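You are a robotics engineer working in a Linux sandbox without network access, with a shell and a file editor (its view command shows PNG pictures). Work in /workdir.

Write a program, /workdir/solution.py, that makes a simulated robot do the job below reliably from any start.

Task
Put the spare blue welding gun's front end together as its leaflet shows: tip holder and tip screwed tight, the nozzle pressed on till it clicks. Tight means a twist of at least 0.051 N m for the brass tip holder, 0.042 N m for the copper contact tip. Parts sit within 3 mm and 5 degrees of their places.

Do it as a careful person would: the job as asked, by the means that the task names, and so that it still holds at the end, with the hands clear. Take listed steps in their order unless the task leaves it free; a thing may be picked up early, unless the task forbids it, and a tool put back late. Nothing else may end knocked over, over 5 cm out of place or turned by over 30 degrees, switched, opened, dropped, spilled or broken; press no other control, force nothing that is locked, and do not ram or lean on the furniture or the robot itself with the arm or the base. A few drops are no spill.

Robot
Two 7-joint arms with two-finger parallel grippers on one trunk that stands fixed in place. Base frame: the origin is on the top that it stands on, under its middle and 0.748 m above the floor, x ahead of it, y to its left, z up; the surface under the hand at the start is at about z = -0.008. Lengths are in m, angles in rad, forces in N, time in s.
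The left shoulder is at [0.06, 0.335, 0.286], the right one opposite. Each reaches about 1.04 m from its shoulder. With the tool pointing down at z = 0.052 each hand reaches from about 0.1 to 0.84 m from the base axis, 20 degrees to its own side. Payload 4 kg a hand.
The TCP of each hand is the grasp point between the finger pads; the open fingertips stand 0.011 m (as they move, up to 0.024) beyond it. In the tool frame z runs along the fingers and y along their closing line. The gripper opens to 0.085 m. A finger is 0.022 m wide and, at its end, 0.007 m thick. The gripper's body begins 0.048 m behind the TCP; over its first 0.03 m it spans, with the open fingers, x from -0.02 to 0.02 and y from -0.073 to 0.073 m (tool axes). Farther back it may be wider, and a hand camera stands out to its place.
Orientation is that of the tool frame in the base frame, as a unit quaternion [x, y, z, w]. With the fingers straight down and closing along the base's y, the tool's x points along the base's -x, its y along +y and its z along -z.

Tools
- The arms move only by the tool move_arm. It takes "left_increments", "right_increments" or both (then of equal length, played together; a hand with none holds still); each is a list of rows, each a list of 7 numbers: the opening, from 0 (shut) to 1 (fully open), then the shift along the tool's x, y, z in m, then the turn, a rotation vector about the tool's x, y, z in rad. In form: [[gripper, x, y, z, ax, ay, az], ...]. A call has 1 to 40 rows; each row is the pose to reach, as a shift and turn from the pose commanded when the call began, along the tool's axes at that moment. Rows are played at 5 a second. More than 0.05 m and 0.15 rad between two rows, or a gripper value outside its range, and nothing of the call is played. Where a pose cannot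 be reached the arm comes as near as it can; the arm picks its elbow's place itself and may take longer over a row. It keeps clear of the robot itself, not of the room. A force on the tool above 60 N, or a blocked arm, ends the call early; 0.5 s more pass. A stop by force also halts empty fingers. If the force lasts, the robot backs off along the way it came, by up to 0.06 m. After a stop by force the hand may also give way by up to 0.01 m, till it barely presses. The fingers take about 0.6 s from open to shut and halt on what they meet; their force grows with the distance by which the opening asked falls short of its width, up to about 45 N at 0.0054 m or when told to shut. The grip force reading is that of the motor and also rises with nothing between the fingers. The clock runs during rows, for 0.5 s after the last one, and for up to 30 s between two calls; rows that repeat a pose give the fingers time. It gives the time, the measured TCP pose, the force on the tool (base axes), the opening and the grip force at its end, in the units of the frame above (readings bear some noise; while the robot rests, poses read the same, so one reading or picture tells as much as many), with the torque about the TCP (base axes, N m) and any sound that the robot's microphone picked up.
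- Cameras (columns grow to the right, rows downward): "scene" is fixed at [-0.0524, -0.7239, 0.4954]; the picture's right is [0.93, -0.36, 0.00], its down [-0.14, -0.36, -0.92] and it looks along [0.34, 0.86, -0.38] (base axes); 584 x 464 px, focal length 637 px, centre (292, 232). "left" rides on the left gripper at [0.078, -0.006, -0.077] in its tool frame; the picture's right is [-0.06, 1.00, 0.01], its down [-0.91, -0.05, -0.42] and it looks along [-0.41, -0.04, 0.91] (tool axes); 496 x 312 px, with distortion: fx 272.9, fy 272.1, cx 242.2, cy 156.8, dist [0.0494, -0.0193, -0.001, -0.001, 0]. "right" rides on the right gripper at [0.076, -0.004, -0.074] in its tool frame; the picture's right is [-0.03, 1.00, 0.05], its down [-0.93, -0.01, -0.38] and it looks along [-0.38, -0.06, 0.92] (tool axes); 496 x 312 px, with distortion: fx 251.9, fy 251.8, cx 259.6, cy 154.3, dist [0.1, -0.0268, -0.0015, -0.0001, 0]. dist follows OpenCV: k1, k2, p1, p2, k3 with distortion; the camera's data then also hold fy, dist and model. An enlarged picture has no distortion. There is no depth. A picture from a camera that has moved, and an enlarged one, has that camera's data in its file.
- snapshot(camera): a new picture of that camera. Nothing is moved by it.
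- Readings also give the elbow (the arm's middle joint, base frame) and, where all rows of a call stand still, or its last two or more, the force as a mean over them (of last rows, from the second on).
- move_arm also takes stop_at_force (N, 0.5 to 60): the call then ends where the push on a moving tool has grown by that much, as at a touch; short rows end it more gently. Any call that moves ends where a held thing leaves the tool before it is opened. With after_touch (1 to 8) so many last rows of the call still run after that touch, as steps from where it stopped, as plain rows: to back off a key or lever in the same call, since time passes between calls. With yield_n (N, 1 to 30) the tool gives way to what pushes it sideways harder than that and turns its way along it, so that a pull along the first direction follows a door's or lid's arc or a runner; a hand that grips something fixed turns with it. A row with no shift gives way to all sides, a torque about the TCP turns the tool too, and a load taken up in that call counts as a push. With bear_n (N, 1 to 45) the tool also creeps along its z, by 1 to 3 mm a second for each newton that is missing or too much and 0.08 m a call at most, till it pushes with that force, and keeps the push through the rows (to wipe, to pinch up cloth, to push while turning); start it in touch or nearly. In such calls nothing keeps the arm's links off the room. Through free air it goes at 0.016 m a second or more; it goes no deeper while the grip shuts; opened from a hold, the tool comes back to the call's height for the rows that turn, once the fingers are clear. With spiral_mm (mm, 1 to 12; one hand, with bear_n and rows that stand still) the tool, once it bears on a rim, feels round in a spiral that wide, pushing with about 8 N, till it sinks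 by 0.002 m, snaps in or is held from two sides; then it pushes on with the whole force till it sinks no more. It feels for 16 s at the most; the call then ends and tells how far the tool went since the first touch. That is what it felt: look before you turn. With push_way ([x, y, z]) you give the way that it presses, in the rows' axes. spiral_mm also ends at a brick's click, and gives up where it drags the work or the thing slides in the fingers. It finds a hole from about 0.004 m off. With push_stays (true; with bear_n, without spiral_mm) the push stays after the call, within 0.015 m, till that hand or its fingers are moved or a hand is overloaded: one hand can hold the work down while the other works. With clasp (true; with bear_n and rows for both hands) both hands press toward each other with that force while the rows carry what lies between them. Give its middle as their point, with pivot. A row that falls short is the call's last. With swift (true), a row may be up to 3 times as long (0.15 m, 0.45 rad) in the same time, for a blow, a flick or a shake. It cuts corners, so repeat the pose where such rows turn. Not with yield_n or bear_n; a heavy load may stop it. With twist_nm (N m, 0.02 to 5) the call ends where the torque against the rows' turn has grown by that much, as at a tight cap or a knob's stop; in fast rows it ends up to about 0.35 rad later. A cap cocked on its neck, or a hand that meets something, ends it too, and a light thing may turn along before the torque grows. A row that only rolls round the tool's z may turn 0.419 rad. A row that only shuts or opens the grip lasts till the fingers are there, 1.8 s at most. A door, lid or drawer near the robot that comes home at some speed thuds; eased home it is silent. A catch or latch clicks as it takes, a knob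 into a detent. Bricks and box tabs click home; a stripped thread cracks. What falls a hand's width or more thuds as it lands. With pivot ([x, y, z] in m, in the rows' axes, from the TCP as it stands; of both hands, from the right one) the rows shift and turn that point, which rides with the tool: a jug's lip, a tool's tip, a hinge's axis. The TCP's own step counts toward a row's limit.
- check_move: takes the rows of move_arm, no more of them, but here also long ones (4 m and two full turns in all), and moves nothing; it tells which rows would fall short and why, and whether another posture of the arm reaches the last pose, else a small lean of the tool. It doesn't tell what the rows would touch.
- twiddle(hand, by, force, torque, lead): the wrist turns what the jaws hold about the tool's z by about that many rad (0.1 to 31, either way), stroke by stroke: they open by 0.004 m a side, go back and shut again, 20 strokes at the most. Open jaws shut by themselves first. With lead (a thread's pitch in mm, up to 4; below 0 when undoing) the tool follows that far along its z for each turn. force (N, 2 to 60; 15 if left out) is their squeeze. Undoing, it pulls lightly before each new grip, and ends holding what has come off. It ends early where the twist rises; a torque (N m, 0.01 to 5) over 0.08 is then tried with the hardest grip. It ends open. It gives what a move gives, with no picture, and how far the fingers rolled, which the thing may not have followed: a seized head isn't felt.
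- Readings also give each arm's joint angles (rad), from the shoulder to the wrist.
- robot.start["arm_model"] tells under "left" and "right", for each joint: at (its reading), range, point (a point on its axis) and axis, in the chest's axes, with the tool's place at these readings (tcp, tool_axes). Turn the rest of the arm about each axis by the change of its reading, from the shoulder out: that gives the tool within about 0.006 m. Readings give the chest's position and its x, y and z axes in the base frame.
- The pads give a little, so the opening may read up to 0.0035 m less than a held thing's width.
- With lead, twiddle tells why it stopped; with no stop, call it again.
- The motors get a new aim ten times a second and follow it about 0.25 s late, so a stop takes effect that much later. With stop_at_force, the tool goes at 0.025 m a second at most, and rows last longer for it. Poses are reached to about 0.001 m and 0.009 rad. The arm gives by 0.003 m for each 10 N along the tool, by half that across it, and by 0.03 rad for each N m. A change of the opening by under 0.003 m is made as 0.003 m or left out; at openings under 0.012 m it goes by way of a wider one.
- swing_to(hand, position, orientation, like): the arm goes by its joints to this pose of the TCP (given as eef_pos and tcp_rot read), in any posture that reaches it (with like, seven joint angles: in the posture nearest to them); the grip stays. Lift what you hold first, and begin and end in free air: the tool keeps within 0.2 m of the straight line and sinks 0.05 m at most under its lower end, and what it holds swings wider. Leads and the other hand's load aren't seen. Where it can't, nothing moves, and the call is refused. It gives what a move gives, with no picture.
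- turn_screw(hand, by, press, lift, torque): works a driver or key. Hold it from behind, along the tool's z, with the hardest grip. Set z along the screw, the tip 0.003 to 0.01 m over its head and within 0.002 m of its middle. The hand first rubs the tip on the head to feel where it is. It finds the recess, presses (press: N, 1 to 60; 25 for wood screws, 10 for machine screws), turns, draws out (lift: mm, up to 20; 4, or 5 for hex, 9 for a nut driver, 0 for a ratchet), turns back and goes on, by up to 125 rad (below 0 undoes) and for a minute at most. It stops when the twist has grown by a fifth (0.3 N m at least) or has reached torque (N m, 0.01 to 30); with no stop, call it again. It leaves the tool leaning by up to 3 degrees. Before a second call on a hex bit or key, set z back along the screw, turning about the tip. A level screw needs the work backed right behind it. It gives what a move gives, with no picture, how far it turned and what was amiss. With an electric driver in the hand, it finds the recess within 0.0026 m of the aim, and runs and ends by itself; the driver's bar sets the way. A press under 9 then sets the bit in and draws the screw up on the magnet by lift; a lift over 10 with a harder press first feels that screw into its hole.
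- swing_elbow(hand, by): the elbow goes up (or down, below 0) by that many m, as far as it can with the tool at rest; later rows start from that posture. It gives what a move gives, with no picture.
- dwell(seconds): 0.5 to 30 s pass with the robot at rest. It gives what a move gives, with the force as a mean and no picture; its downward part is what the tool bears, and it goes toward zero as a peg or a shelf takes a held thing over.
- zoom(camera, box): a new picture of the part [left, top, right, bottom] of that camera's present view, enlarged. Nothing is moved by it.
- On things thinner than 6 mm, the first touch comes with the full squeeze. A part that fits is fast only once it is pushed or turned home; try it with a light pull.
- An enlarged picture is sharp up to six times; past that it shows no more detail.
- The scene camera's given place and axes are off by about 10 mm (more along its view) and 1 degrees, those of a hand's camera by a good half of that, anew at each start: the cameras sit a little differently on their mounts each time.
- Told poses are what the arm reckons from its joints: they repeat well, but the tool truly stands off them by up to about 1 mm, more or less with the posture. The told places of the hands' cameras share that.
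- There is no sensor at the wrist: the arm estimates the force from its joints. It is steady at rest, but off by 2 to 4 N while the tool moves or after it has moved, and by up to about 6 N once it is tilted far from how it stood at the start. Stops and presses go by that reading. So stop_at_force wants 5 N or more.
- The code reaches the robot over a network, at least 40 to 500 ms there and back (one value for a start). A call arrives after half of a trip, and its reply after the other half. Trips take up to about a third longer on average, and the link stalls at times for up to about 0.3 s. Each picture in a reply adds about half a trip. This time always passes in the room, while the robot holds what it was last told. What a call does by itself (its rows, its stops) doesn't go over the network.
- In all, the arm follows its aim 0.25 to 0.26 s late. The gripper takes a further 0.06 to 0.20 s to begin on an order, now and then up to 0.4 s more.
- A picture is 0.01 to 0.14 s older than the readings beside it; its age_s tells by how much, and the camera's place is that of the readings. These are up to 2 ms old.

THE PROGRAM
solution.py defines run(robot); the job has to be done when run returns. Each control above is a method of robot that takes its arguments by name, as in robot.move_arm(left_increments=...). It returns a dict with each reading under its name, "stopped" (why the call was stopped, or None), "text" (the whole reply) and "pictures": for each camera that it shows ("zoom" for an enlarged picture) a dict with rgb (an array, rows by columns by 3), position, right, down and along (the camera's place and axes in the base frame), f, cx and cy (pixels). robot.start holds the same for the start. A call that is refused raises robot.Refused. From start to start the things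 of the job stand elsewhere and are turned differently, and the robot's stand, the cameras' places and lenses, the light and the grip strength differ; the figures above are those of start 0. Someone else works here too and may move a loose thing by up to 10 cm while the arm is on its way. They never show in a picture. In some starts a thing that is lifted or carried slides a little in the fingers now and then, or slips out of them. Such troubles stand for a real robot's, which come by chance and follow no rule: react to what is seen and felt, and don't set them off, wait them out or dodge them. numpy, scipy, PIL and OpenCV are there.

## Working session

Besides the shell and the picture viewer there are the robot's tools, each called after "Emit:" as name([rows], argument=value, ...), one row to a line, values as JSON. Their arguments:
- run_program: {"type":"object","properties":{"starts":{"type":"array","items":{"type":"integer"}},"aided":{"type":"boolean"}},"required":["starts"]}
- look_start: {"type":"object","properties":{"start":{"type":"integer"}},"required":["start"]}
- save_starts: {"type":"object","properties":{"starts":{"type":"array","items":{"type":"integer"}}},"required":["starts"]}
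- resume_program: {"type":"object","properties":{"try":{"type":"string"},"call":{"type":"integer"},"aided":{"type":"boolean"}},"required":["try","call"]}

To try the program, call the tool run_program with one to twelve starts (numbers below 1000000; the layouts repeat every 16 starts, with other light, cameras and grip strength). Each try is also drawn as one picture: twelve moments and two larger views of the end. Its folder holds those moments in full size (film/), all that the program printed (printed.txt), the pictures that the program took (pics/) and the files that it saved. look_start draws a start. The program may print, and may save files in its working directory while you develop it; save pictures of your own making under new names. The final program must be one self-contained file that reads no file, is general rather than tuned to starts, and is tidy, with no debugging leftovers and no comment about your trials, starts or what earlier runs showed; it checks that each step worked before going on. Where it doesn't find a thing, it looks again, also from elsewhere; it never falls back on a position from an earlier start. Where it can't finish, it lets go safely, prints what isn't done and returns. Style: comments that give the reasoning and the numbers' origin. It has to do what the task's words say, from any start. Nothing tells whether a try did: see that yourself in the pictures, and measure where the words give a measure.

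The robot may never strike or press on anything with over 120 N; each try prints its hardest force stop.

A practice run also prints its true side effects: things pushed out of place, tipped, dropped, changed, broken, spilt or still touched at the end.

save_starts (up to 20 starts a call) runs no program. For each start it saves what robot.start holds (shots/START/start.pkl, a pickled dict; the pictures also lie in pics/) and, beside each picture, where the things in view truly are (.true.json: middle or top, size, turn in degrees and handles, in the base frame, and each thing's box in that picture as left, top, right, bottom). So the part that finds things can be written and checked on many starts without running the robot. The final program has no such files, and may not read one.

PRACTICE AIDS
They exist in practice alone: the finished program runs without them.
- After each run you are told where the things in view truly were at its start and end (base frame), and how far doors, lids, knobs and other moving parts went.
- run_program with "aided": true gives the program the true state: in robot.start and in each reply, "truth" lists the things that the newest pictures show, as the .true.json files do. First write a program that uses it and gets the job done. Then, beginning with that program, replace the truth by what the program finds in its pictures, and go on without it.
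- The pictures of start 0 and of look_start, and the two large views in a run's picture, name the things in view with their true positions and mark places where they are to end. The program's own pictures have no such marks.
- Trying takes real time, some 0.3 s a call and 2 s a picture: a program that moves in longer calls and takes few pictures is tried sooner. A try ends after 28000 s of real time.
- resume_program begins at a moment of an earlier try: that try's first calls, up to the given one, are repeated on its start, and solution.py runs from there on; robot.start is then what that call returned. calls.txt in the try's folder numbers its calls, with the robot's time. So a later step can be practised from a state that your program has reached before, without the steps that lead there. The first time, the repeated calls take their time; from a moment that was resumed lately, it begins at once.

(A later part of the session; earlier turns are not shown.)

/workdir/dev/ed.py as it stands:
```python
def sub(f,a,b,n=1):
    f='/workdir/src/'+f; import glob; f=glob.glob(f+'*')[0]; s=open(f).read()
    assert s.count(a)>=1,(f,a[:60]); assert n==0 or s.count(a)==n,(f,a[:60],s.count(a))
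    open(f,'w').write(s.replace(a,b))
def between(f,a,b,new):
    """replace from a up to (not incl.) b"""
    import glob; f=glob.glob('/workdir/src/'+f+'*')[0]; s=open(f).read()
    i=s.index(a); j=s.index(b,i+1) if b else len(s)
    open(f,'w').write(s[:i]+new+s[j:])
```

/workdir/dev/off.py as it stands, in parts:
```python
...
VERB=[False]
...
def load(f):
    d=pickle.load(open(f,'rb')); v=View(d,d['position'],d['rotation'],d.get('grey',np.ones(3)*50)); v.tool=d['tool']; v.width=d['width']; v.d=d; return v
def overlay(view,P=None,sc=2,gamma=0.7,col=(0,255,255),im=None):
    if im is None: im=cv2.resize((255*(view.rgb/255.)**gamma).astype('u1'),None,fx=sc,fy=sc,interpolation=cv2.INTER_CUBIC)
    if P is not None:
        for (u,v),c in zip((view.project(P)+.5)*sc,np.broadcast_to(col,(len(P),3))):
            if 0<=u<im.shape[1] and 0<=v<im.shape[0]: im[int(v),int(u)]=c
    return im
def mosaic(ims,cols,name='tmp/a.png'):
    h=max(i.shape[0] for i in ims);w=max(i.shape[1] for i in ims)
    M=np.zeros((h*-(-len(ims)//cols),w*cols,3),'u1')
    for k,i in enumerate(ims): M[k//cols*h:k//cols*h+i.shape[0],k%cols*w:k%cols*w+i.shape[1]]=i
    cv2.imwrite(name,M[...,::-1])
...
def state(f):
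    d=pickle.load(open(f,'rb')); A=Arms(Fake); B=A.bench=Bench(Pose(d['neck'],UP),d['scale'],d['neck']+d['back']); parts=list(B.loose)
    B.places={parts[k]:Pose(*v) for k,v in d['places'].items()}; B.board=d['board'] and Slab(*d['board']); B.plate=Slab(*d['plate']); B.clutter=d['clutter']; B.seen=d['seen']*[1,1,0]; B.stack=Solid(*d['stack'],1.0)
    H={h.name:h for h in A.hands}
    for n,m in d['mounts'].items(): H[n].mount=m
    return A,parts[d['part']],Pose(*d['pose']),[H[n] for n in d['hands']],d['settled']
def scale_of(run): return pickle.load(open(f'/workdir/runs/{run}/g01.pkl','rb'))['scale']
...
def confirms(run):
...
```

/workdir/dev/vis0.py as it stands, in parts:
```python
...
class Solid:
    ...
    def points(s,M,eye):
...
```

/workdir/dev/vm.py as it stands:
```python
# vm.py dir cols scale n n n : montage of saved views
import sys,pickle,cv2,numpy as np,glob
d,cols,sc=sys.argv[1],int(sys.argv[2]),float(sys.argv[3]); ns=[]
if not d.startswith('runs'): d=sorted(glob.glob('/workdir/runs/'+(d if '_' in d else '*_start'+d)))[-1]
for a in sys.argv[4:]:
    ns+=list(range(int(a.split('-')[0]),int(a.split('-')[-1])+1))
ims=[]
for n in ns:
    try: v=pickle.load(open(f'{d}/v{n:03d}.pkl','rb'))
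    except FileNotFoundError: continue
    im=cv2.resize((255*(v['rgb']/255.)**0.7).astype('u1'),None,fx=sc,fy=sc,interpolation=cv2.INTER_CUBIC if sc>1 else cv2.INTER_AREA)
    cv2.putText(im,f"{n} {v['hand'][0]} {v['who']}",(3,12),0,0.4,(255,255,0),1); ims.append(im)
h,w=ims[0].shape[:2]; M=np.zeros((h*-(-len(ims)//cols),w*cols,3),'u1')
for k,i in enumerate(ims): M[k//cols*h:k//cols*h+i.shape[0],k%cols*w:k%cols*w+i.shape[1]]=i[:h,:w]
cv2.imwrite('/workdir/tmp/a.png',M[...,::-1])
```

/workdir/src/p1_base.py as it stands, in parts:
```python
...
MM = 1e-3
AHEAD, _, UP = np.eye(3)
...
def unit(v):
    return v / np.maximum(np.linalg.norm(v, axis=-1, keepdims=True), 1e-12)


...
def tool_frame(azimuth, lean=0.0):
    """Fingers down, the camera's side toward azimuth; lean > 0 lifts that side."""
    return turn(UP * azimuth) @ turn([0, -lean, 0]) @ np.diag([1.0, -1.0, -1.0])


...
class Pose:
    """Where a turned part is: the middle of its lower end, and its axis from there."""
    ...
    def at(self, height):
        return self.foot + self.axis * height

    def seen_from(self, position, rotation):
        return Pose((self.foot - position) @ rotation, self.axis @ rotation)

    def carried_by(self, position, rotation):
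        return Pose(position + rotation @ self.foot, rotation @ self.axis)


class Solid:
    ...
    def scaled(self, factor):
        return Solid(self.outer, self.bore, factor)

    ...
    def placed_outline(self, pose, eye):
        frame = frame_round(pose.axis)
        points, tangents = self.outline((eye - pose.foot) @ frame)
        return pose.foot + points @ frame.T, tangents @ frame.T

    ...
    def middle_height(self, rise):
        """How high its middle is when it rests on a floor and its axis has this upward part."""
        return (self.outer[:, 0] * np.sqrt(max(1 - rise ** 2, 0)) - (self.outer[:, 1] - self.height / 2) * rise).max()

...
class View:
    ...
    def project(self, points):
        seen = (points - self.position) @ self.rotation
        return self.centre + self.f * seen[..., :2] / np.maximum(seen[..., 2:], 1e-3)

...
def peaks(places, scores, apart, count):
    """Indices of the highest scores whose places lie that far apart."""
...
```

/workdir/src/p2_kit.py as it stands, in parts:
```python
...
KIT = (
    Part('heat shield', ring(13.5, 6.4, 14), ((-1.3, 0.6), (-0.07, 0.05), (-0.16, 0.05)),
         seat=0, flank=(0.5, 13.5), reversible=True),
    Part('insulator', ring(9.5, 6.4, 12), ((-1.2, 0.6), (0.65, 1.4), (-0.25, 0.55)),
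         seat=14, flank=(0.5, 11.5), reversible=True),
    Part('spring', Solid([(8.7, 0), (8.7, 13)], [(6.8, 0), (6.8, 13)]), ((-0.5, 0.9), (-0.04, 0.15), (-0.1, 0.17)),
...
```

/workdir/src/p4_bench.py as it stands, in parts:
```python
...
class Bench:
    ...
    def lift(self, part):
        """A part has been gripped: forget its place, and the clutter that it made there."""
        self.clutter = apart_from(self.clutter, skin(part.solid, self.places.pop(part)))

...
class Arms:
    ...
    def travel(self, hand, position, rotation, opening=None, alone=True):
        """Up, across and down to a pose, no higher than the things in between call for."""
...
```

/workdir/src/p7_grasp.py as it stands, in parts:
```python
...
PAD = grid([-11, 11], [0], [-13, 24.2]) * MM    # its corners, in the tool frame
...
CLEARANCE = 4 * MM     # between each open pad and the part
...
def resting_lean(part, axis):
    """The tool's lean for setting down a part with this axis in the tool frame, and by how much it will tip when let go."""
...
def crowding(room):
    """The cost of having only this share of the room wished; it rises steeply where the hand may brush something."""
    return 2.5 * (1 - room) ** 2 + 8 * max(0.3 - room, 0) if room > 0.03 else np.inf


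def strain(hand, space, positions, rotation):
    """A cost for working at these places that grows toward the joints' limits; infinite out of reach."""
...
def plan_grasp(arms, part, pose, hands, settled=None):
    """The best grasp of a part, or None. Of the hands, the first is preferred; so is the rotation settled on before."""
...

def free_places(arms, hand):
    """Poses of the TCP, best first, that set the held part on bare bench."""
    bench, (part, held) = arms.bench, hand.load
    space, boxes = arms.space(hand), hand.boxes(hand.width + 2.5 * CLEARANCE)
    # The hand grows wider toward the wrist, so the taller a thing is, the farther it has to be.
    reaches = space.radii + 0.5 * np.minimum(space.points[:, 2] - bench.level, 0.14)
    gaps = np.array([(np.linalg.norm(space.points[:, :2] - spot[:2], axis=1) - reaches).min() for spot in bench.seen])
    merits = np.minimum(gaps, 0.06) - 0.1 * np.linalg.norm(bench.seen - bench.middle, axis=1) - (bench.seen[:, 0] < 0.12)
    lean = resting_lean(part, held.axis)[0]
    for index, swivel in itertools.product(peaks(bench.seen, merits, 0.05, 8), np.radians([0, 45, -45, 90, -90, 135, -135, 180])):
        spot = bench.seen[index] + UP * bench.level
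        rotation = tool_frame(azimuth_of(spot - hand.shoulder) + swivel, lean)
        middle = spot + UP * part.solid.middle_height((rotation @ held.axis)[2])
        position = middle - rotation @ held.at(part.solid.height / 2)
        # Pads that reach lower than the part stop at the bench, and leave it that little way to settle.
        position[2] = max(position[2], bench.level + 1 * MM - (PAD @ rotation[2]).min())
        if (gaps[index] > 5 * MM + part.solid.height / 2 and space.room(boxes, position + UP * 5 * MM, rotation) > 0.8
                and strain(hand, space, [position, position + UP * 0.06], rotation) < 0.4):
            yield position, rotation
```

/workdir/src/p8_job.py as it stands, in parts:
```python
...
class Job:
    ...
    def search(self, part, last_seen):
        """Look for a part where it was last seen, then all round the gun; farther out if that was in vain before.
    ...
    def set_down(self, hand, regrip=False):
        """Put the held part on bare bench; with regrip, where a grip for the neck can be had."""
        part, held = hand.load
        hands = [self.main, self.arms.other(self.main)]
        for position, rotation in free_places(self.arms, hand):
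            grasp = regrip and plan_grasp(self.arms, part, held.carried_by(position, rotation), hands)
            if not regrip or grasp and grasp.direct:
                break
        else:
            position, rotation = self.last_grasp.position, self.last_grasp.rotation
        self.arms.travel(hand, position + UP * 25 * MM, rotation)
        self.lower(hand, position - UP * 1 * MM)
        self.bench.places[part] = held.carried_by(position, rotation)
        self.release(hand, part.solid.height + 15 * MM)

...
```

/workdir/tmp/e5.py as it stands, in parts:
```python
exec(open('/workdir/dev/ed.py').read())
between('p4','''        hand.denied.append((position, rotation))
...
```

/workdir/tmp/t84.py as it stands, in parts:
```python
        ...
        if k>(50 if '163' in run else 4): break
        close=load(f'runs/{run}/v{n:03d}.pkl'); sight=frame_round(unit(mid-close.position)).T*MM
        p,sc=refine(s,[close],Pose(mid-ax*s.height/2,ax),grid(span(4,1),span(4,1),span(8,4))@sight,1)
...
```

```bash
cd /workdir && cp -r src tmp/src_v11 && cat > tmp/e.py <<'E'
exec(open('dev/ed.py').read())
between('p7','def free_places(',None,'''def free_places(arms, hand):
    """Poses of the TCP, best first, that set the held part on bare bench."""
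    bench, (part, held) = arms.bench, hand.load
    space, boxes = arms.space(hand), hand.boxes(hand.width + 2.5 * CLEARANCE)
    # The hand grows wider toward the wrist, so the taller a thing is, the farther it has to be.
    reaches = space.radii + 0.5 * np.minimum(space.points[:, 2] - bench.level, 0.14)
    gaps = np.array([(np.linalg.norm(space.points[:, :2] - spot[:2], axis=1) - reaches).min() for spot in bench.seen])
    merits = np.minimum(gaps, 0.06) - 0.1 * np.linalg.norm(bench.seen - bench.middle, axis=1)
    merits[(gaps < 5 * MM + part.solid.height / 3) | (bench.seen[:, 0] < 0.12)] = -np.inf
    lean, options = resting_lean(part, held.axis)[0], []
    for index, azimuth in itertools.product(peaks(bench.seen, merits, 0.03, 30), np.arange(16) * np.pi / 8):
        rotation = tool_frame(azimuth, lean)
        middle = bench.seen[index] + UP * (bench.level + part.solid.middle_height((rotation @ held.axis)[2]))
        position = middle - rotation @ held.at(part.solid.height / 2)
        # Pads that reach lower than the part stop at the bench, and leave it that little way to settle.
        position[2] = max(position[2], bench.level + 1 * MM - (PAD @ rotation[2]).min())
        room = min(space.room(boxes, position + UP * 3 * MM, rotation), 1)
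        cost = crowding(room) + strain(hand, space, [position, position + UP * 0.06], rotation) if room > 0.4 else np.inf
        if cost < np.inf:
            options.append((cost - 15 * merits[index], position, rotation))
    return [option[1:] for option in sorted(options, key=lambda option: option[0])]
''')
between('p8','        for position, rotation in free_places(self.arms, hand):','        self.arms.travel(hand, position + UP * 25','''        places = free_places(self.arms, hand) or [(self.last_grasp.position, self.last_grasp.rotation)]
        for position, rotation in places[:20] if regrip else ():
            grasp = plan_grasp(self.arms, part, held.carried_by(position, rotation), hands)
            if grasp and grasp.direct:
                break
        else:
            position, rotation = places[0]
''')
sub('p8','"""Put the held part on bare bench; with regrip, where a grip for the neck can be had."""','"""Put the held part on bare bench; with regrip, if possible where a grip for the neck can be had."""')
E
python3 tmp/e.py; cat > tmp/t90.py <<'E'
exec(open('dev/off.py').read())
f='runs/044_start180/g21.pkl'
A,part,pose,hands,settled=state(f)
VERB[0]=True
g=plan_grasp(A,part,pose,hands,settled); hand=g.hand; bench=A.bench
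bench.lift(part)
held=g.pose.seen_from(g.position,g.rotation); axis=unit(held.axis*[1,0,1]); held=Pose(held.at(part.solid.height/2)*[1,0,1]-axis*part.solid.height/2,axis); hand.load=part,held
A.link.readings=dict(A.link.readings,left_width=.0245)
t=time.time(); P=free_places(A,hand); print(len(P),time.time()-t)
for p,r in P[:20]:
    q=held.carried_by(p,r); print(q.at(.04),q.axis); t=time.time()
    plan_grasp(A,part,q,A.hands[::-1]); print(time.time()-t)
E
python3 tmp/t90.py
```

```text
  # grasp nozzle left cost 4.7154 room 0.9005 w 0.0245 0.0522 az -0.943 lean -0.6632 mid [-27.0792  -5.1347  40.8255] False
34 0.46312808990478516
[0.38   0.1997 0.0113] [-0.     -1.     -0.0018]
  # grasp nozzle right cost 0.8847 room 1.0 w 0.0245 0.0325 az 1.5708 lean 0.4887 mid [-0.4329 -0.     18.7708] True
2.655099630355835
[0.38   0.2403 0.0113] [ 0.      1.     -0.0018]
  # grasp nozzle left cost 1.0993 room 1.0 w 0.0245 0.0325 az 1.5708 lean -0.6632 mid [ 0.3866  0.     19.6991] True
2.87253999710083
[0.38   0.2397 0.0113] [-0.     -1.     -0.0018]
  # grasp nozzle right cost 0.8692 room 1.0 w 0.0245 0.0325 az 1.5708 lean 0.4887 mid [-0.4329 -0.     18.7708] True
2.5952484607696533
[0.36   0.2803 0.0113] [ 0.      1.     -0.0018]
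  # grasp nozzle left cost 1.4229 room 1.0 w 0.0245 0.0325 az -1.5708 lean 0.4887 mid [-0.4329 -0.     18.7708] True
3.0488357543945312
[0.38   0.2003 0.0113] [ 0.      1.     -0.0018]
  # grasp nozzle left cost 1.1709 room 1.0 w 0.0245 0.0325 az 1.5708 lean -0.6632 mid [ 0.3866  0.     19.6991] True
2.862056016921997
[0.38   0.3203 0.0113] [ 0.      1.     -0.0018]
  # grasp nozzle left cost 1.1869 room 1.0 w 0.0245 0.0325 az -1.5708 lean 0.4887 mid [-0.4329 -0.     18.7708] True
2.9116408824920654
[0.34   0.2403 0.0113] [ 0.      1.     -0.0018]
  # grasp nozzle left cost 1.7112 room 0.7172 w 0.0245 0.0325 az 1.5708 lean -0.6632 mid [ 4.3866  0.     18.6991] True
3.0715548992156982
[0.36   0.1597 0.0113] [-0.     -1.     -0.0018]
  # grasp nozzle right cost 0.9249 room 1.0 w 0.0245 0.0325 az 1.5708 lean 0.4887 mid [-0.4329 -0.     18.7708] True
2.5225534439086914
[0.36   0.1197 0.0113] [-0.     -1.     -0.0018]
  # grasp nozzle right cost 0.9521 room 1.0 w 0.0245 0.0325 az 1.5708 lean 0.4887 mid [-0.4329 -0.     18.7708] True
2.531113386154175
[0.3399 0.2003 0.0113] [-0.3827  0.9239 -0.0018]
  # grasp nozzle right cost 1.4315 room 1.0 w 0.0245 0.0325 az -1.1781 lean 0.3142 mid [-0.4662 -0.     17.8495] True
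2.87878155708313
[0.3199 0.1597 0.0113] [-0.3827 -0.9239 -0.0018]
  # grasp nozzle right cost 3.2272 room 1.0 w 0.0245 0.0325 az 1.1781 lean 0.0 mid [-19.8391  -0.      20.0362] False
5.009054660797119
[0.4    0.2803 0.0113] [ 0.      1.     -0.0018]
  # grasp nozzle left cost 1.084 room 1.0 w 0.0245 0.0325 az 1.5708 lean -0.6632 mid [ 0.3866  0.     19.6991] True
2.739887237548828
[0.4    0.2797 0.0113] [-0.     -1.     -0.0018]
  # grasp nozzle right cost 0.8566 room 0.8803 w 0.0245 0.0325 az 1.5708 lean 0.4887 mid [-0.4329 -0.     17.7708] True
2.5499870777130127
[0.4    0.1597 0.0113] [-0.     -1.     -0.0018]
  # grasp nozzle right cost 1.0668 room 0.8826 w 0.0245 0.0325 az 1.5708 lean 0.3142 mid [-0.4662 -0.     18.8495] True
2.6527206897735596
[0.38   0.0797 0.0113] [-0.     -1.     -0.0018]
  # grasp nozzle right cost 0.9557 room 1.0 w 0.0245 0.0325 az 1.5708 lean 0.4887 mid [-0.4329 -0.     18.7708] True
2.730424404144287
[0.4    0.3603 0.0113] [ 0.      1.     -0.0018]
  # grasp nozzle left cost 1.072 room 1.0 w 0.0245 0.0325 az 1.5708 lean -0.6632 mid [ 0.3866  0.     19.6991] True
3.1848065853118896
[0.4    0.4003 0.0113] [ 0.      1.     -0.0018]
  # grasp nozzle left cost 1.2582 room 0.8928 w 0.0245 0.0325 az -1.5708 lean 0.4887 mid [-6.4329 -0.     14.7708] True
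3.410733938217163
[0.4    0.1197 0.0113] [-0.     -1.     -0.0018]
  # grasp nozzle left cost 1.9823 room 0.875 w 0.0245 0.0522 az 1.309 lean 0.8378 mid [ 3.6827  0.1268 25.649 ] True
3.8106203079223633
[0.34   0.1997 0.0113] [-0.     -1.     -0.0018]
  # grasp nozzle right cost 0.9228 room 0.8629 w 0.0245 0.0325 az 1.5708 lean 0.4887 mid [-0.4329 -0.     17.7708] True
2.6516361236572266
[0.34   0.3203 0.0113] [ 0.      1.     -0.0018]
  # grasp nozzle left cost 1.4881 room 0.8803 w 0.0245 0.0325 az -1.5708 lean 0.4887 mid [-0.4329 -0.     17.7708] True
3.1777679920196533
```

```bash
cd /workdir && grep -n -B1 "confirm spring" runs/044_start184/log.txt | grep -v "^--" | paste - - | sed 's/zoom . confirm<scan//' | cut -c1-200 | awk '{print}' | head -70; grep -n "TROUBLE\|DROPPED" runs/044_start184/log.txt
```

```text
133-118  v48	134:  # confirm spring 0.6428 0.5027 0.9954 0.4651 [0.2457 0.057  0.0046] [0. 0. 1.] gap [1.7 1.  1.6] tilt 0
463-381  v120	464:  # confirm spring 0.4556 0.4003 0.9127 0.4824 [0.2384 0.1589 0.0049] [-0.9011 -0.4337  0.    ] gap [ 1.4  0.9 -0.1] tilt 90
513-422  v131	514:  # confirm spring 0.4179 0.235 0.7157 1.0 [0.1569 0.0413 0.001 ] [-0.3068  0.9518  0.    ] gap [ 2.9  1.3 -4. ] tilt 90
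515-423  v132	516:  # confirm spring 0.1164 0.2541 0.859 1.0 [ 0.1093  0.3759 -0.0004] [ 0.9553  0.     -0.2955] gap [-44.7 335.9  -5.4] tilt 90
517-424  v133	518:  # confirm spring -0.0192 0.29 0.9226 1.0 [ 0.1674 -0.0374  0.0261] [-0.7406  0.6701  0.0498] gap [ 13.4 -77.4  21.1] tilt 90
519-425  v134	520:  # confirm spring 0.0973 0.2796 0.9989 1.0 [ 0.1887 -0.015   0.0162] [ 0.6015  0.6981 -0.3883] gap [ 34.7 -55.   11.2] tilt 90
531-436  v139	532:  # confirm spring 0.338 0.2808 0.6897 1.0 [0.1578 0.0417 0.0036] [ 0.2829 -0.9592  0.    ] gap [ 3.8  1.7 -1.4] tilt 90
533-437  v140	534:  # confirm spring 0.0529 0.3018 0.9177 1.0 [0.1105 0.291  0.0022] [-0.9689  0.      0.2474] gap [-43.5 251.   -2.8] tilt 90
535-438  v141	536:  # confirm spring 0.1108 0.2378 0.9983 1.0 [ 0.1891 -0.0154  0.0173] [ 0.5748  0.7437 -0.3414] gap [ 35.1 -55.4  12.3] tilt 90
537-439  v142	538:  # confirm spring 0.1213 0.2952 0.9815 1.0 [ 0.1666 -0.0419  0.015 ] [ 0.5491  0.7137 -0.435 ] gap [ 12.6 -81.9  10. ] tilt 90
562-459  v150	563:  # confirm spring 0.2377 0.2706 0.9429 1.0 [0.3659 0.2387 0.0023] [ 0.9879 -0.1553  0.    ] gap [211.9 198.7  -2.7] tilt 90
564-460  v151	565:  # confirm spring 0.1409 0.3629 1.0 1.0 [0.3105 0.2445 0.0007] [-0.9612  0.1246  0.246 ] gap [156.5 204.5  -4.3] tilt 90
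566-461  v152	567:  # confirm spring 0.0057 0.1792 0.9977 1.0 [0.3682 0.2555 0.0052] [-0.9885  0.151   0.    ] gap [214.2 215.5   0.2] tilt 90
568-462  v153	569:  # confirm spring 0.019 0.1797 0.9998 1.0 [0.347  0.2375 0.0076] [0.1001 0.99   0.0998] gap [193.  197.5   2.6] tilt 90
587-476  v161	588:  # confirm spring 0.1251 0.4242 1.0 1.0 [0.5481 0.1913 0.0044] [-0.9902  0.1304  0.05  ] gap [394.1 151.3  -0.6] tilt 90
589-477  v162	590:  # confirm spring 0.2938 0.276 0.9307 0.6246 [0.5397 0.1469 0.0162] [-0.9525  0.075   0.2952] gap [385.7 106.9  11.2] tilt 90
591-478  v163	592:  # confirm spring 0.0092 0.2741 1.0 1.0 [0.5715 0.2641 0.0257] [-0.992   0.1263  0.    ] gap [417.5 224.1  20.7] tilt 90
593-479  v164	594:  # confirm spring 0.0353 0.2326 0.8952 0.529 [ 0.4566 -0.0107  0.0107] [-0.1305 -0.9914  0.    ] gap [302.6 -50.7   5.7] tilt 90
606-491  v169	607:  # confirm spring -0.0266 0.3163 0.8535 1.0 [ 0.025   0.3782 -0.0008] [0.0158 0.9999 0.    ] gap [-129.   338.2   -5.8] tilt 90
608-492  v170	609:  # confirm spring 0.1204 0.3347 0.835 1.0 [ 0.1054  0.3785 -0.0019] [-0.0243  0.9947 -0.0997] gap [-48.6 338.5  -6.9] tilt 90
610-493  v171	611:  # confirm spring 0.1216 0.367 0.8581 1.0 [0.0377 0.3812 0.0153] [ 0.      0.995  -0.0998] gap [-116.3  341.2   10.3] tilt 90
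612-494  v172	613:  # confirm spring 0.3863 0.4163 0.6277 0.3273 [0.2663 0.4755 0.0107] [-0.7428  0.4673 -0.4794] gap [112.3 435.5   5.7] tilt 90
626-507  v177	627:  # confirm spring 0.0907 0.4662 1.0 1.0 [ 0.1527 -0.094   0.015 ] [-0.7095  0.64    0.2952] gap [  -1.3 -134.    10. ] tilt 90
628-508  v178	629:  # confirm spring 0.0614 0.6507 0.7158 1.0 [ 0.1372 -0.117   0.0162] [ 0.6479  0.7601 -0.05  ] gap [ -16.8 -157.    11.2] tilt 90
630-509  v179	631:  # confirm spring -0.2784 0.2884 0.9916 1.0 [0.1539 0.04   0.0081] [ 0.9444  0.2173 -0.2469] gap [-0.1 -0.   3.1] tilt 90
632-510  v180	633:  # confirm spring -0.0256 0.4387 0.9894 1.0 [ 0.1758 -0.0678  0.0161] [-0.7581  0.6045  0.2449] gap [  21.8 -107.8   11.1] tilt 90
646-523  v185	647:  # confirm spring -0.0396 0.2797 0.9867 -0.0147 [0.3811 0.3959 0.003 ] [ 0.9649 -0.0953  0.2449] gap [227.1 355.9  -2. ] tilt 90
648-524  v186	649:  # confirm spring 0.3877 0.442 0.6073 0.3524 [0.2649 0.4756 0.0056] [ 0.8177 -0.4746  0.3256] gap [110.9 435.6   0.6] tilt 90
650-525  v187	651:  # confirm spring 0.1018 0.3844 0.9984 1.0 [0.3291 0.3769 0.0265] [-0.9722  0.1237  0.1987] gap [175.1 336.9  21.5] tilt 90
652-526  v188	653:  # confirm spring 0.0328 0.0358 0.9889 1.0 [0.3568 0.3552 0.0269] [-0.9948  0.1014  0.    ] gap [202.8 315.2  21.9] tilt 90
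665-538  v193	666:  # confirm spring -0.0549 0.4347 1.0 1.0 [ 0.3346 -0.1601  0.0188] [-0.7632  0.6384  0.0998] gap [ 180.6 -200.1   13.8] tilt 90
667-539  v194	668:  # confirm spring 0.057 0.588 1.0 1.0 [ 0.3138 -0.1845  0.0185] [ 0.758  -0.6446 -0.0997] gap [ 159.8 -224.5   13.5] tilt 90
669-540  v195	670:  # confirm spring -0.0188 0.5921 1.0 1.0 [ 0.2903 -0.2125  0.0195] [-0.7632  0.6384  0.0998] gap [ 136.3 -252.5   14.5] tilt 90
671-541  v196	672:  # confirm spring 0.1086 0.2659 0.7241 1.0 [ 0.3848 -0.2708  0.0041] [0.9664 0.2571 0.    ] gap [ 230.8 -310.8   -0.9] tilt 90
684-553  v201	685:  # confirm spring 0.0336 0.2974 0.8896 -0.0026 [0.3814 0.3959 0.002 ] [ 0.995  -0.0998  0.    ] gap [227.4 355.9  -3. ] tilt 90
686-554  v202	687:  # confirm spring 0.2184 0.3568 1.0 1.0 [0.5614 0.2912 0.0187] [-0.992   0.1263  0.    ] gap [407.4 251.2  13.7] tilt 90
688-555  v203	689:  # confirm spring 0.2906 0.3379 0.4714 0.1348 [0.4173 0.4502 0.01  ] [0.5432 0.4022 0.737 ] gap [263.3 410.2   5. ] tilt 90
690-556  v204	691:  # confirm spring 0.293 0.262 0.7901 1.0 [0.5828 0.4336 0.0239] [-0.9744  0.2247  0.    ] gap [428.8 393.6  18.9] tilt 90
708-572  v210	709:  # confirm spring 0.1429 0.2704 0.9831 1.0 [ 0.4421 -0.2318  0.0112] [-0.1832  0.9831  0.    ] gap [ 288.1 -271.8    6.2] tilt 90
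710-573  v211	711:  # confirm spring 0.0712 0.2265 0.9818 0.5808 [ 0.4523 -0.1112  0.0124] [-0.1799  0.9837  0.    ] gap [ 298.3 -151.2    7.4] tilt 90
712-574  v212	713:  # confirm spring 0.1049 0.276 0.7857 0.498 [ 0.4886 -0.1743  0.0147] [ 0.4611 -0.8525  0.246 ] gap [ 334.6 -214.3    9.7] tilt 90
714-575  v213	715:  # confirm spring 0.2474 0.1979 0.9979 0.3663 [ 0.5312 -0.2353  0.0031] [0.1749 0.9846 0.    ] gap [ 377.2 -275.3   -1.9] tilt 90
738-596  v221	739:  # confirm spring 0.434 0.2394 0.6888 1.0 [0.1574 0.0412 0.0018] [ 0.2829 -0.9592  0.    ] gap [ 3.4  1.2 -3.2] tilt 90
740-597  v222	741:  # confirm spring 0.0383 0.2685 0.9989 1.0 [0.3117 0.2427 0.0048] [-0.964   0.0975  0.2474] gap [157.7 202.7  -0.2] tilt 90
742-598  v223	743:  # confirm spring 0.1679 0.3482 0.9849 1.0 [0.3655 0.2385 0.0026] [ 0.9944 -0.1057  0.    ] gap [211.5 198.5  -2.4] tilt 90
744-599  v224	745:  # confirm spring -0.0153 0.2438 0.992 1.0 [ 0.1883 -0.0157  0.0148] [-0.5958 -0.6793  0.4284] gap [ 34.3 -55.7   9.8] tilt 90
756-610  v229	757:  # confirm spring 0.3801 0.2377 0.6563 1.0 [0.1595 0.0413 0.0072] [-0.3034  0.9413 -0.1481] gap [5.5 1.3 2.2] tilt 90
758-611  v230	759:  # confirm spring 0.0049 0.2451 0.9873 1.0 [0.3116 0.2433 0.0049] [-0.9794  0.047   0.1962] gap [157.6 203.3  -0.1] tilt 90
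760-612  v231	761:  # confirm spring -0.1121 0.2418 0.8916 1.0 [ 0.1665 -0.0387  0.0243] [ 0.6469 -0.761  -0.05  ] gap [ 12.5 -78.7  19.3] tilt 90
762-613  v232	763:  # confirm spring -0.4134 0.3505 0.4065 1.0 [ 0.216  -0.0222  0.0152] [-0.7508  0.6606  0.    ] gap [ 62.  -62.2  10.2] tilt 90
789-634  v241	790:  # confirm spring 0.181 0.3013 0.8932 0.7931 [0.367  0.2377 0.0063] [ 0.995  -0.0998  0.    ] gap [213.  197.7   1.3] tilt 90
791-635  v242	792:  # confirm spring 0.1721 0.3027 0.9296 1.0 [ 0.4344 -0.0126  0.0127] [-0.992   0.1263  0.    ] gap [280.4 -52.6   7.7] tilt 90
793-636  v243	794:  # confirm spring 0.1524 0.3147 0.7859 1.0 [ 0.4321 -0.0332  0.0136] [-0.992   0.1263  0.    ] gap [278.1 -73.2   8.6] tilt 90
795-637  v244	796:  # confirm spring 0.1639 0.3952 1.0 1.0 [0.3108 0.2443 0.0008] [-0.9361  0.088   0.3407] gap [156.8 204.3  -4.2] tilt 90
809-649  v250	810:  # confirm spring 0.5533 0.3307 0.8005 0.5354 [ 0.4419 -0.026   0.007 ] [0.4001 0.3268 0.8562] gap [287.9 -66.    2. ] tilt 90
830-663  v258	831:  # confirm spring 0.083 0.228 0.896 1.0 [ 0.469  -0.082   0.0148] [0.9597 0.2812 0.    ] gap [ 315.  -122.     9.8] tilt 90
832-664  v259	833:  # confirm spring 0.1696 0.2947 0.9016 1.0 [ 0.4572 -0.0113  0.0171] [ 0.1104  0.9926 -0.05  ] gap [303.2 -51.3  12.1] tilt 90
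834-665  v260	835:  # confirm spring 0.1403 0.3104 0.9871 1.0 [ 0.4455 -0.0866  0.012 ] [-0.2857  0.9467 -0.1487] gap [ 291.5 -126.6    7. ] tilt 90
836-666  v261	837:  # confirm spring -0.0049 0.2528 0.9758 1.0 [ 0.4363 -0.0096  0.0125] [-0.025  -0.9997  0.    ] gap [282.3 -49.6   7.5] tilt 90
850-678  v267	851:  # confirm spring -0.0188 0.5504 1.0 1.0 [ 0.3345 -0.1594  0.0158] [-0.7508  0.6606  0.    ] gap [ 180.5 -199.4   10.8] tilt 90
852-679  v268	853:  # confirm spring -0.1554 0.5671 1.0 1.0 [ 0.3111 -0.1874  0.0175] [-0.7508  0.6606  0.    ] gap [ 157.1 -227.4   12.5] tilt 90
854-680  v269	855:  # confirm spring -0.1715 0.469 0.9589 1.0 [ 0.287  -0.2156  0.0162] [-0.7441  0.6681  0.    ] gap [ 133.  -255.6   11.2] tilt 90
856-681  v270	857:  # confirm spring 0.1471 0.2646 0.7318 0.8935 [ 0.3851 -0.2708  0.0013] [0.9592 0.2829 0.    ] gap [ 231.1 -310.8   -3.7] tilt 90
868-692  v275	869:  # confirm spring 0.1431 0.2701 0.6973 1.0 [ 0.4671 -0.2318  0.0156] [0.9837 0.1799 0.    ] gap [ 313.1 -271.8   10.6] tilt 90
870-693  v276	871:  # confirm spring 0.1387 0.3026 0.9552 1.0 [ 0.4312 -0.0324  0.0137] [-0.9923  0.0745  0.0991] gap [277.2 -72.4   8.7] tilt 90
872-694  v277	873:  # confirm spring 0.0265 0.2884 0.8954 1.0 [ 0.4688 -0.2516  0.0149] [-0.9967 -0.0808  0.    ] gap [ 314.8 -291.6    9.9] tilt 90
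874-695  v278	875:  # confirm spring 0.1366 0.3089 0.9638 1.0 [ 0.4577 -0.1587  0.012 ] [-0.9336 -0.3443  0.0991] gap [ 303.7 -198.7    7. ] tilt 90
895-710  v287	896:  # confirm spring 0.2187 0.275 0.9668 1.0 [0.3659 0.2385 0.0045] [ 0.995  -0.0998  0.    ] gap [211.9 198.5  -0.5] tilt 90
897-711  v288	898:  # confirm spring 0.0963 0.41 0.9998 1.0 [ 0.31    0.2449 -0.0005] [-0.9472  0.1247  0.2955] gap [156.  204.9  -5.5] tilt 90
899-712  v289	900:  # confirm spring 0.0805 0.1724 0.9851 1.0 [0.3269 0.2405 0.0051] [-0.1305 -0.9914  0.    ] gap [172.9 200.5   0.1] tilt 90
251:  # TROUBLE insulator it is no longer where it was seen
296:  # DROPPED insulator [0.1914 0.2586 0.0467]
299:  # TROUBLE insulator it slipped out of the fingers
435:  # TROUBLE spring it slipped out of the fingers
491:  # TROUBLE spring it slipped out of the fingers
716:  # TROUBLE spring it is nowhere to be seen
812:  # TROUBLE spring there is no room for the fingers round it
996:  # TROUBLE spring something is in the way of the fingers
1031:  # TROUBLE spring something is in the way of the fingers
1074:  # TROUBLE spring it is no longer where it was seen
1090:  # TROUBLE spring there is no room for the fingers round it
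1106:  # TROUBLE spring there is no room for the fingers round it
1122:  # TROUBLE spring there is no room for the fingers round it
1139:  # TROUBLE spring there is no room for the fingers round it
1155:  # TROUBLE spring there is no room for the fingers round it
```

```bash
cd /workdir && grep -n -B1 "confirm spring" runs/044_start184/log.txt | grep -v "^--" | paste - - | sed 's/zoom . confirm<scan//' | cut -c1-200 | tail -n +71 | awk '$7>0.28 || /gap \[ *-?[0-9]\.[0-9]* +-?[0-9]\./'; python3 dev/vm.py runs/044_start184 3 1 120 131 139 179 221 229 250 172 186
```

```text
917-726  v297	918:  # confirm spring 0.3238 0.1716 0.9919 1.0 [0.5418 0.1479 0.0262] [-0.9837 -0.1799  0.    ] gap [387.8 107.9  21.2] tilt 90
938-742  v306	939:  # confirm spring -0.4198 0.2322 0.9864 1.0 [0.1534 0.0407 0.0072] [ 0.946   0.21   -0.2471] gap [-0.6  0.7  2.2] tilt 90
952-754  v312	953:  # confirm spring -0.1602 0.3054 0.9381 1.0 [0.1538 0.0432 0.0092] [-0.9395 -0.1741  0.2952] gap [-0.2  3.2  4.2] tilt 90
975-773  v320	976:  # confirm spring 0.8716 0.2845 0.9471 0.5123 [ 0.3823 -0.392  -0.003 ] [0. 0. 1.] gap [ 228.3 -432.    -8. ] tilt 90
1009-799  v328	1010:  # confirm spring 0.7629 0.2766 0.8597 0.4986 [ 0.3821 -0.3916 -0.0047] [0. 0. 1.] gap [ 228.1 -431.6   -9.7] tilt 90
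1011-800  v329	1012:  # confirm spring 0.6471 0.3431 0.7773 0.5433 [ 0.3271 -0.4068  0.0015] [ 0.2962 -0.0976  0.9501] gap [ 173.1 -446.8   -3.5] tilt 90
1044-825  v337	1045:  # confirm spring 0.8634 0.3433 0.9369 0.4712 [ 0.3822 -0.3919 -0.0048] [0. 0. 1.] gap [ 228.2 -431.9   -9.8] tilt 90
1046-826  v338	1047:  # confirm spring 0.7849 0.2954 0.8242 0.5322 [ 0.3268 -0.4059 -0.0028] [0. 0. 1.] gap [ 172.8 -445.9   -7.8] tilt 90
1087-857  v349	1088:  # confirm spring 0.6116 0.3632 0.7062 0.4869 [ 0.3842 -0.3914 -0.0011] [0. 0. 1.] gap [ 230.2 -431.4   -6.1] tilt 90
1101-868  v354	1102:  # confirm spring 0.6526 0.3628 0.7179 0.4366 [ 0.3348 -0.439  -0.003 ] [ 0.2952 -0.05    0.9541] gap [ 180.8 -479.    -8. ] tilt 90
1103-869  v355	1104:  # confirm spring 0.4804 0.328 0.7889 0.5844 [ 0.3186 -0.3715  0.0007] [ 0.3882 -0.1465  0.9098] gap [ 164.6 -411.5   -4.3] tilt 90
1117-880  v360	1118:  # confirm spring 0.7972 0.2796 0.8865 0.4884 [ 0.3176 -0.373  -0.0053] [0. 0. 1.] gap [ 163.6 -413.   -10.3] tilt 90
1119-881  v361	1120:  # confirm spring 0.5865 0.3509 0.7406 0.552 [ 0.2715 -0.4214  0.0008] [0.2918 0.1965 0.9361] gap [ 117.5 -461.4   -4.2] tilt 90
1134-892  v366	1135:  # confirm spring 0.8144 0.2797 0.9208 0.5165 [ 0.271  -0.4197 -0.0042] [0. 0. 1.] gap [ 117.  -459.7   -9.2] tilt 90
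1136-893  v367	1137:  # confirm spring 0.5796 0.3547 0.6401 0.4763 [ 0.3198 -0.3728 -0.001 ] [ 0.05   -0.1493  0.9875] gap [ 165.8 -412.8   -6. ] tilt 90
1150-904  v372	1151:  # confirm spring 0.7896 0.2746 0.8241 0.5211 [ 0.3357 -0.4393 -0.0023] [0. 0. 1.] gap [ 181.7 -479.3   -7.3] tilt 90
1152-905  v373	1153:  # confirm spring 0.6189 0.3226 0.7979 0.5778 [ 0.2724 -0.4209  0.0033] [0.3425 0.05   0.9382] gap [ 118.4 -460.9   -1.7] tilt 90
```

View /workdir/tmp/a.png

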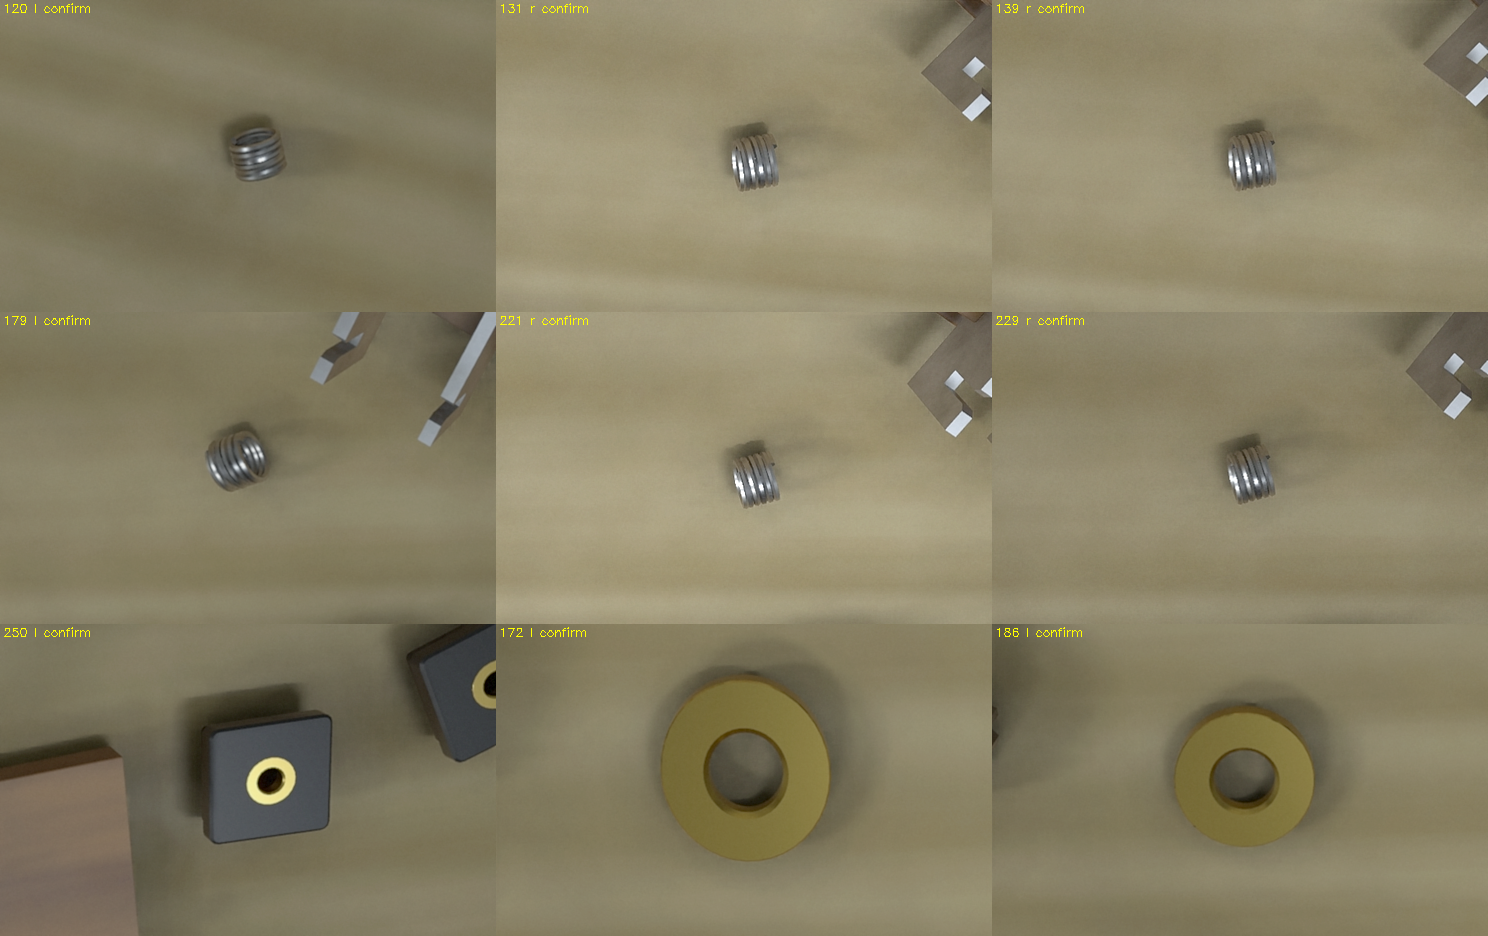

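```bash
cd /workdir && cat > tmp/t91.py <<'E'
exec(open('dev/off.py').read())
run='044_start184'; sc=scale_of(run); part=KIT[2].scaled(sc)
ims=[]
for name,n,nums,mid,axis,gap in confirms(run):
    if name=='spring' and n in (48,120,131,179,221,306,320,329,250):
        v=load(f'runs/{run}/v{n:03d}.pkl'); pose=Pose(mid-axis*part.solid.height/2,axis)
        im=overlay(v,part.solid.placed_outline(pose,v.position)[0],sc=4); c=((v.project(mid)+.5)*4).astype(int)
        im=im[max(c[1]-180,0):c[1]+180,max(c[0]-180,0):c[0]+180].copy(); cv2.putText(im,str(n),(3,14),0,.5,(255,255,0)); ims.append(im)
mosaic(ims,3)
E
python3 tmp/t91.py; cat tmp/t84.py; cat tmp/t83.py
```

```text
exec(open('/workdir/dev/off.py').read())
import os
ims=[]
def feats(part,view,pose):
    s=part.solid; pts=s.wall(pose); uv=view.project(pts)
    t=unit(np.cross(pose.axis,pts-pose.foot)); facing=np.cross(t,pose.axis)@unit(view.position-pose.foot); near=facing>facing.max()-.5
    st=view.agreement(uv,view.normals(pts,np.tile(pose.axis,(len(pts),1))),.6*MM*view.pixels_per_metre(pose.foot))
    T=sample(view.tints,uv)
    return f'streak {st[near].mean():.2f} spread {np.ptp(np.percentile(T[:,0],[15,85])):.2f} tint {np.median(T[near],0).round(2)}'
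runs=[d[5:] for d in sorted(glob.glob('runs/04[0-3]_start*')) if os.path.exists(d+'/g01.pkl')]
for run in runs[int(sys.argv[1])::2]:
    part=KIT[6].scaled(scale_of(run)); s=part.solid; k=0
    for name,n,nums,mid,ax,gap in confirms(run):
        if name!='nozzle': continue
        k+=1
        if k>(50 if '163' in run else 4): break
        close=load(f'runs/{run}/v{n:03d}.pkl'); sight=frame_round(unit(mid-close.position)).T*MM
        p,sc=refine(s,[close],Pose(mid-ax*s.height/2,ax),grid(span(4,1),span(4,1),span(8,4))@sight,1)
        print(run,n,'gap',round(gap),'was',nums[1],'now %.2f'%outline_scores(s,close,p.foot[None],p.axis,.3*MM)[0],'rim %.2f'%rim_score(s,close,p),passes_for(part,close,p),'z %.1f'%p.axis[2],feats(part,close,p),flush=True)
exec(open('/workdir/dev/off.py').read())
EP=pickle.load(open('tmp/lying.pkl','rb'))
for i in map(int,sys.argv[1:]):
    e=EP[i]; run=e['run']; B=state(sorted(glob.glob(f'runs/{run}/g*.pkl'))[0])[0].bench; part=B.loose[e['part']]; s=part.solid; P=Pose(*e['pose']); c=P.at(s.height/2)
    V=lambda n: load(f'runs/{run}/v{n:03d}.pkl'); log=open(f'runs/{run}/log.txt').read()
    ns=[int(m) for m in re.findall(r'look_down<scan v(\d+)',log)]; T=[ns[k:k+4] for k in range(0,len(ns),4)]; n=0
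    for k,t in enumerate(T):
        if not all(x in e['views'] for x in t): continue
        n+=1
        if n>(12 if i==15 else 3): break
        views=[V(x) for x in t[::-1]]; t0=time.time(); S=sightings(part,views,B); dt=time.time()-t0
        poses=[p for sc,p in S if sc>.13]; mid=np.reshape([p.at(s.height/2) for p in poses],(-1,3)); pk=peaks(mid,-np.arange(len(mid)),10*MM,4)
        hit=[j for j,x in enumerate(pk) if np.linalg.norm((mid[x]-c)[:2])<.012]
        out=f'{i} {part.name} tile {t[0]} {dt:.1f}s rank {hit} '+(f'{S[pk[hit[0]]][0]:.2f} dot {poses[pk[hit[0]]].axis@P.axis:.2f} gap {((mid[pk[hit[0]]]-c)*1e3).round()}' if hit else 'MISS')
        cl=[x for x in e['near'] if t[3]<x<(T[k+1][0] if k+1<len(T) else 9999) and V(x).d['who']=='confirm']
        if hit and cl:
            close=V(min(cl,key=lambda x:np.linalg.norm(V(x).d['target']-c))); H=type('H',(),dict(look=lambda *a:close))(); B.places={}
            there=np.flatnonzero(np.linalg.norm((mid-mid[pk[hit[0]]])[:,:2],axis=1)<10*MM); got=[]
            note=lambda *a: got.append(a)
            ok=confirm(part,[poses[j] for j in there[:3]],views,H,B); a=got[-1]
            out+=f' | confirm {ok} outline {a[3]:.2f} dot {a[7]@P.axis:.2f} gap {((a[6]-c)*1e3).round(1)}'
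        print(out,flush=True)
    m=[x for x in e['near'] if V(x).d['who']=='views_round'][:3]
    if len(m)==3:
        views=[V(x) for x in m]; o=[]
        for sg in (1,-1):
            ax=P.axis*[sg,sg,1]; p,sc=refine(s,views,Pose(c-ax*s.height/2,ax),grid(span(5,1),span(5,1),span(6,1.5))*MM,1); o.append((round(sc,2),round(float(p.axis@P.axis),2)))
        print('   measure',o,flush=True)
```

View /workdir/tmp/a.png

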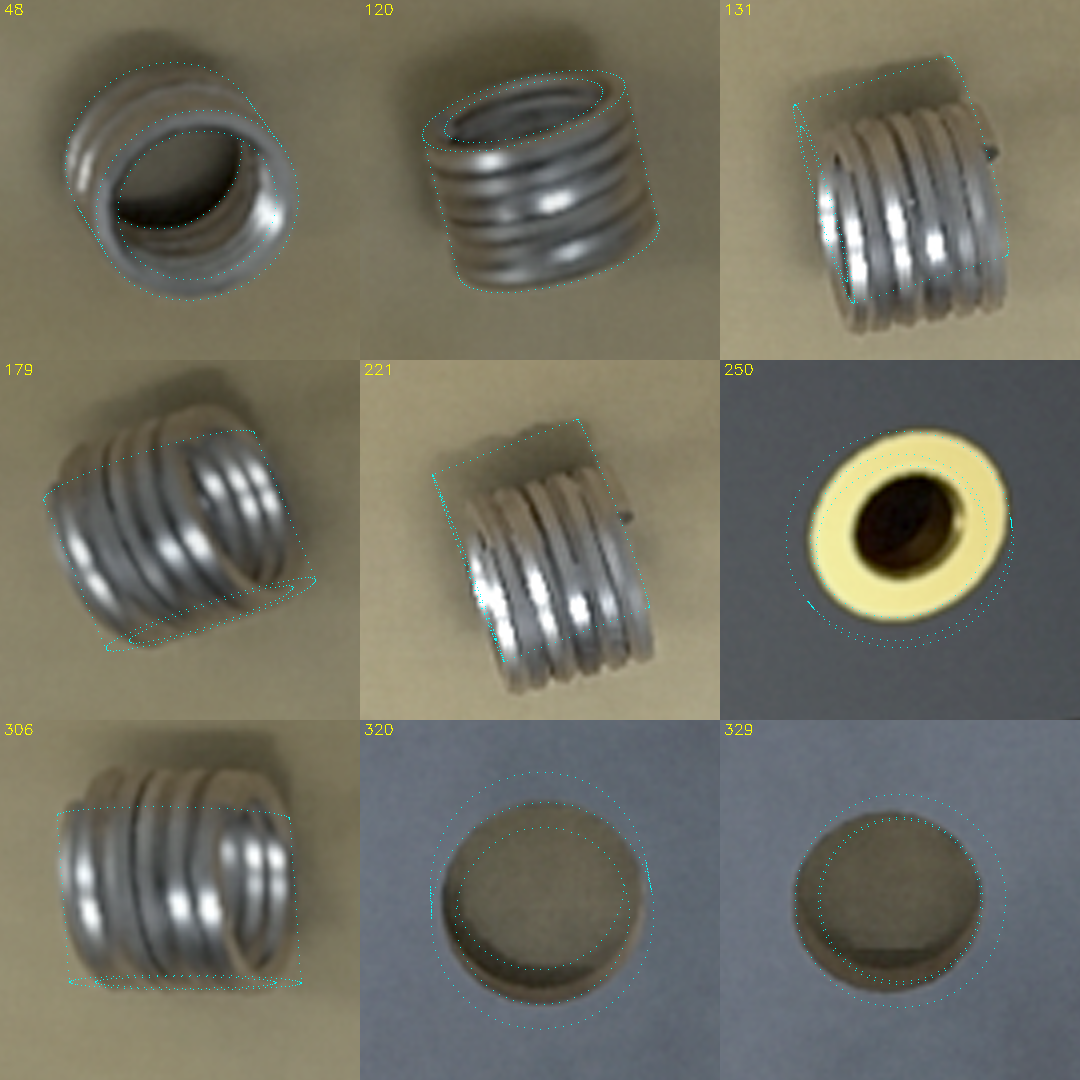

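```bash
cd /workdir && cat > tmp/t92.py <<'E'
exec(open('dev/off.py').read())
import os
C=[]
for d in sorted(glob.glob('runs/0[34]*_start*')):
    run=d[5:]
    if not os.path.exists(d+'/g01.pkl') or not os.path.exists(d+'/v001.pkl'): continue
    n=None; tile=[]
    for l in open(d+'/log.txt'):
        m=re.search(r'look_down<scan v(\d+)',l)
        if m: tile=(tile+[int(m.group(1))])[-4:]
        m=re.search(r'confirm<scan v(\d+)',l)
        if m: n=int(m.group(1))
        if '# confirm spring' in l:
            a=[np.array(x.split(),float) for x in re.findall(r'\[([^\]]*)\]',l)]
            if len(a)<3: continue
            nums=[float(x) for x in l.split('spring')[1].split('[')[0].split()]
            C.append(dict(run=run,n=n,tile=tile[::-1],nums=nums,mid=a[0],axis=unit(a[1]),true=a[0]-a[2]*MM,tilt=float(l.split('tilt')[1])))
for c in C: c['kind']='neg' if np.linalg.norm(c['mid']-c['true'])>.012 else 'lying' if c['tilt']>45 else 'standing'
pickle.dump(C,open('tmp/springs.pkl','wb'))
import collections; print(collections.Counter(c['kind'] for c in C)); print(collections.Counter(c['run'] for c in C if c['kind']=='lying')); print(collections.Counter(len(c['nums']) for c in C))
E
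python3 tmp/t92.py; grep -h "# measure" runs/04*/log.txt | awk '{n=$3; i=4; if ($4 ~ /^[a-z]/) {n=$4; i=5}; print n, $i, $NF}' | sort -k1,1 -k2,2n | awk '{c[$1]++; if (c[$1]<=9) s[$1]=s[$1]" "$2"("$3")"} END{for(k in s) print k,c[k],s[k]}'
```

```text
Counter({'neg': 322, 'standing': 70, 'lying': 19})
Counter({'032_start107': 8, '044_start184': 8, '032_start99': 2, '044_start176': 1})
Counter({4: 411})
diffuser 44  0.2615(90) 0.2894(90) 0.3017(90) 0.3031(90) 0.379(90) 0.4375(0) 0.56(0) 0.5678(0) 0.5721(90)
tip 65  0.162(90) 0.1645(90) 0.1705(90) 0.2372(114) 0.2726(90) 0.2787(90) 0.2921(90) 0.2933(90) 0.3094(90)
shield 56  0.1268(90) 0.1482(0) 0.151(0) 0.1512(0) 0.1586(0) 0.1877(0) 0.1973(0) 0.2202(0) 0.2324(0)
holder 61  0.0093(0) 0.0755(97) 0.3779(0) 0.3976(0) 0.4285(0) 0.4405(0) 0.4499(97) 0.4614(0) 0.4718(0)
spring 59  0.0124(0) 0.0141(0) 0.052(0) 0.1929(90) 0.2061(90) 0.2077(90) 0.2128(90) 0.2824(90) 0.3136(0)
nozzle 56  0.1497(90) 0.1684(90) 0.3161(90) 0.3674(0) 0.3885(0) 0.3982(0) 0.3986(0) 0.4037(0) 0.4037(0)
insulator 47  0.014(0) 0.545(0) 0.5493(90) 0.5725(0) 0.5976(90) 0.6252(0) 0.626(0) 0.6296(90) 0.6357(0)
```

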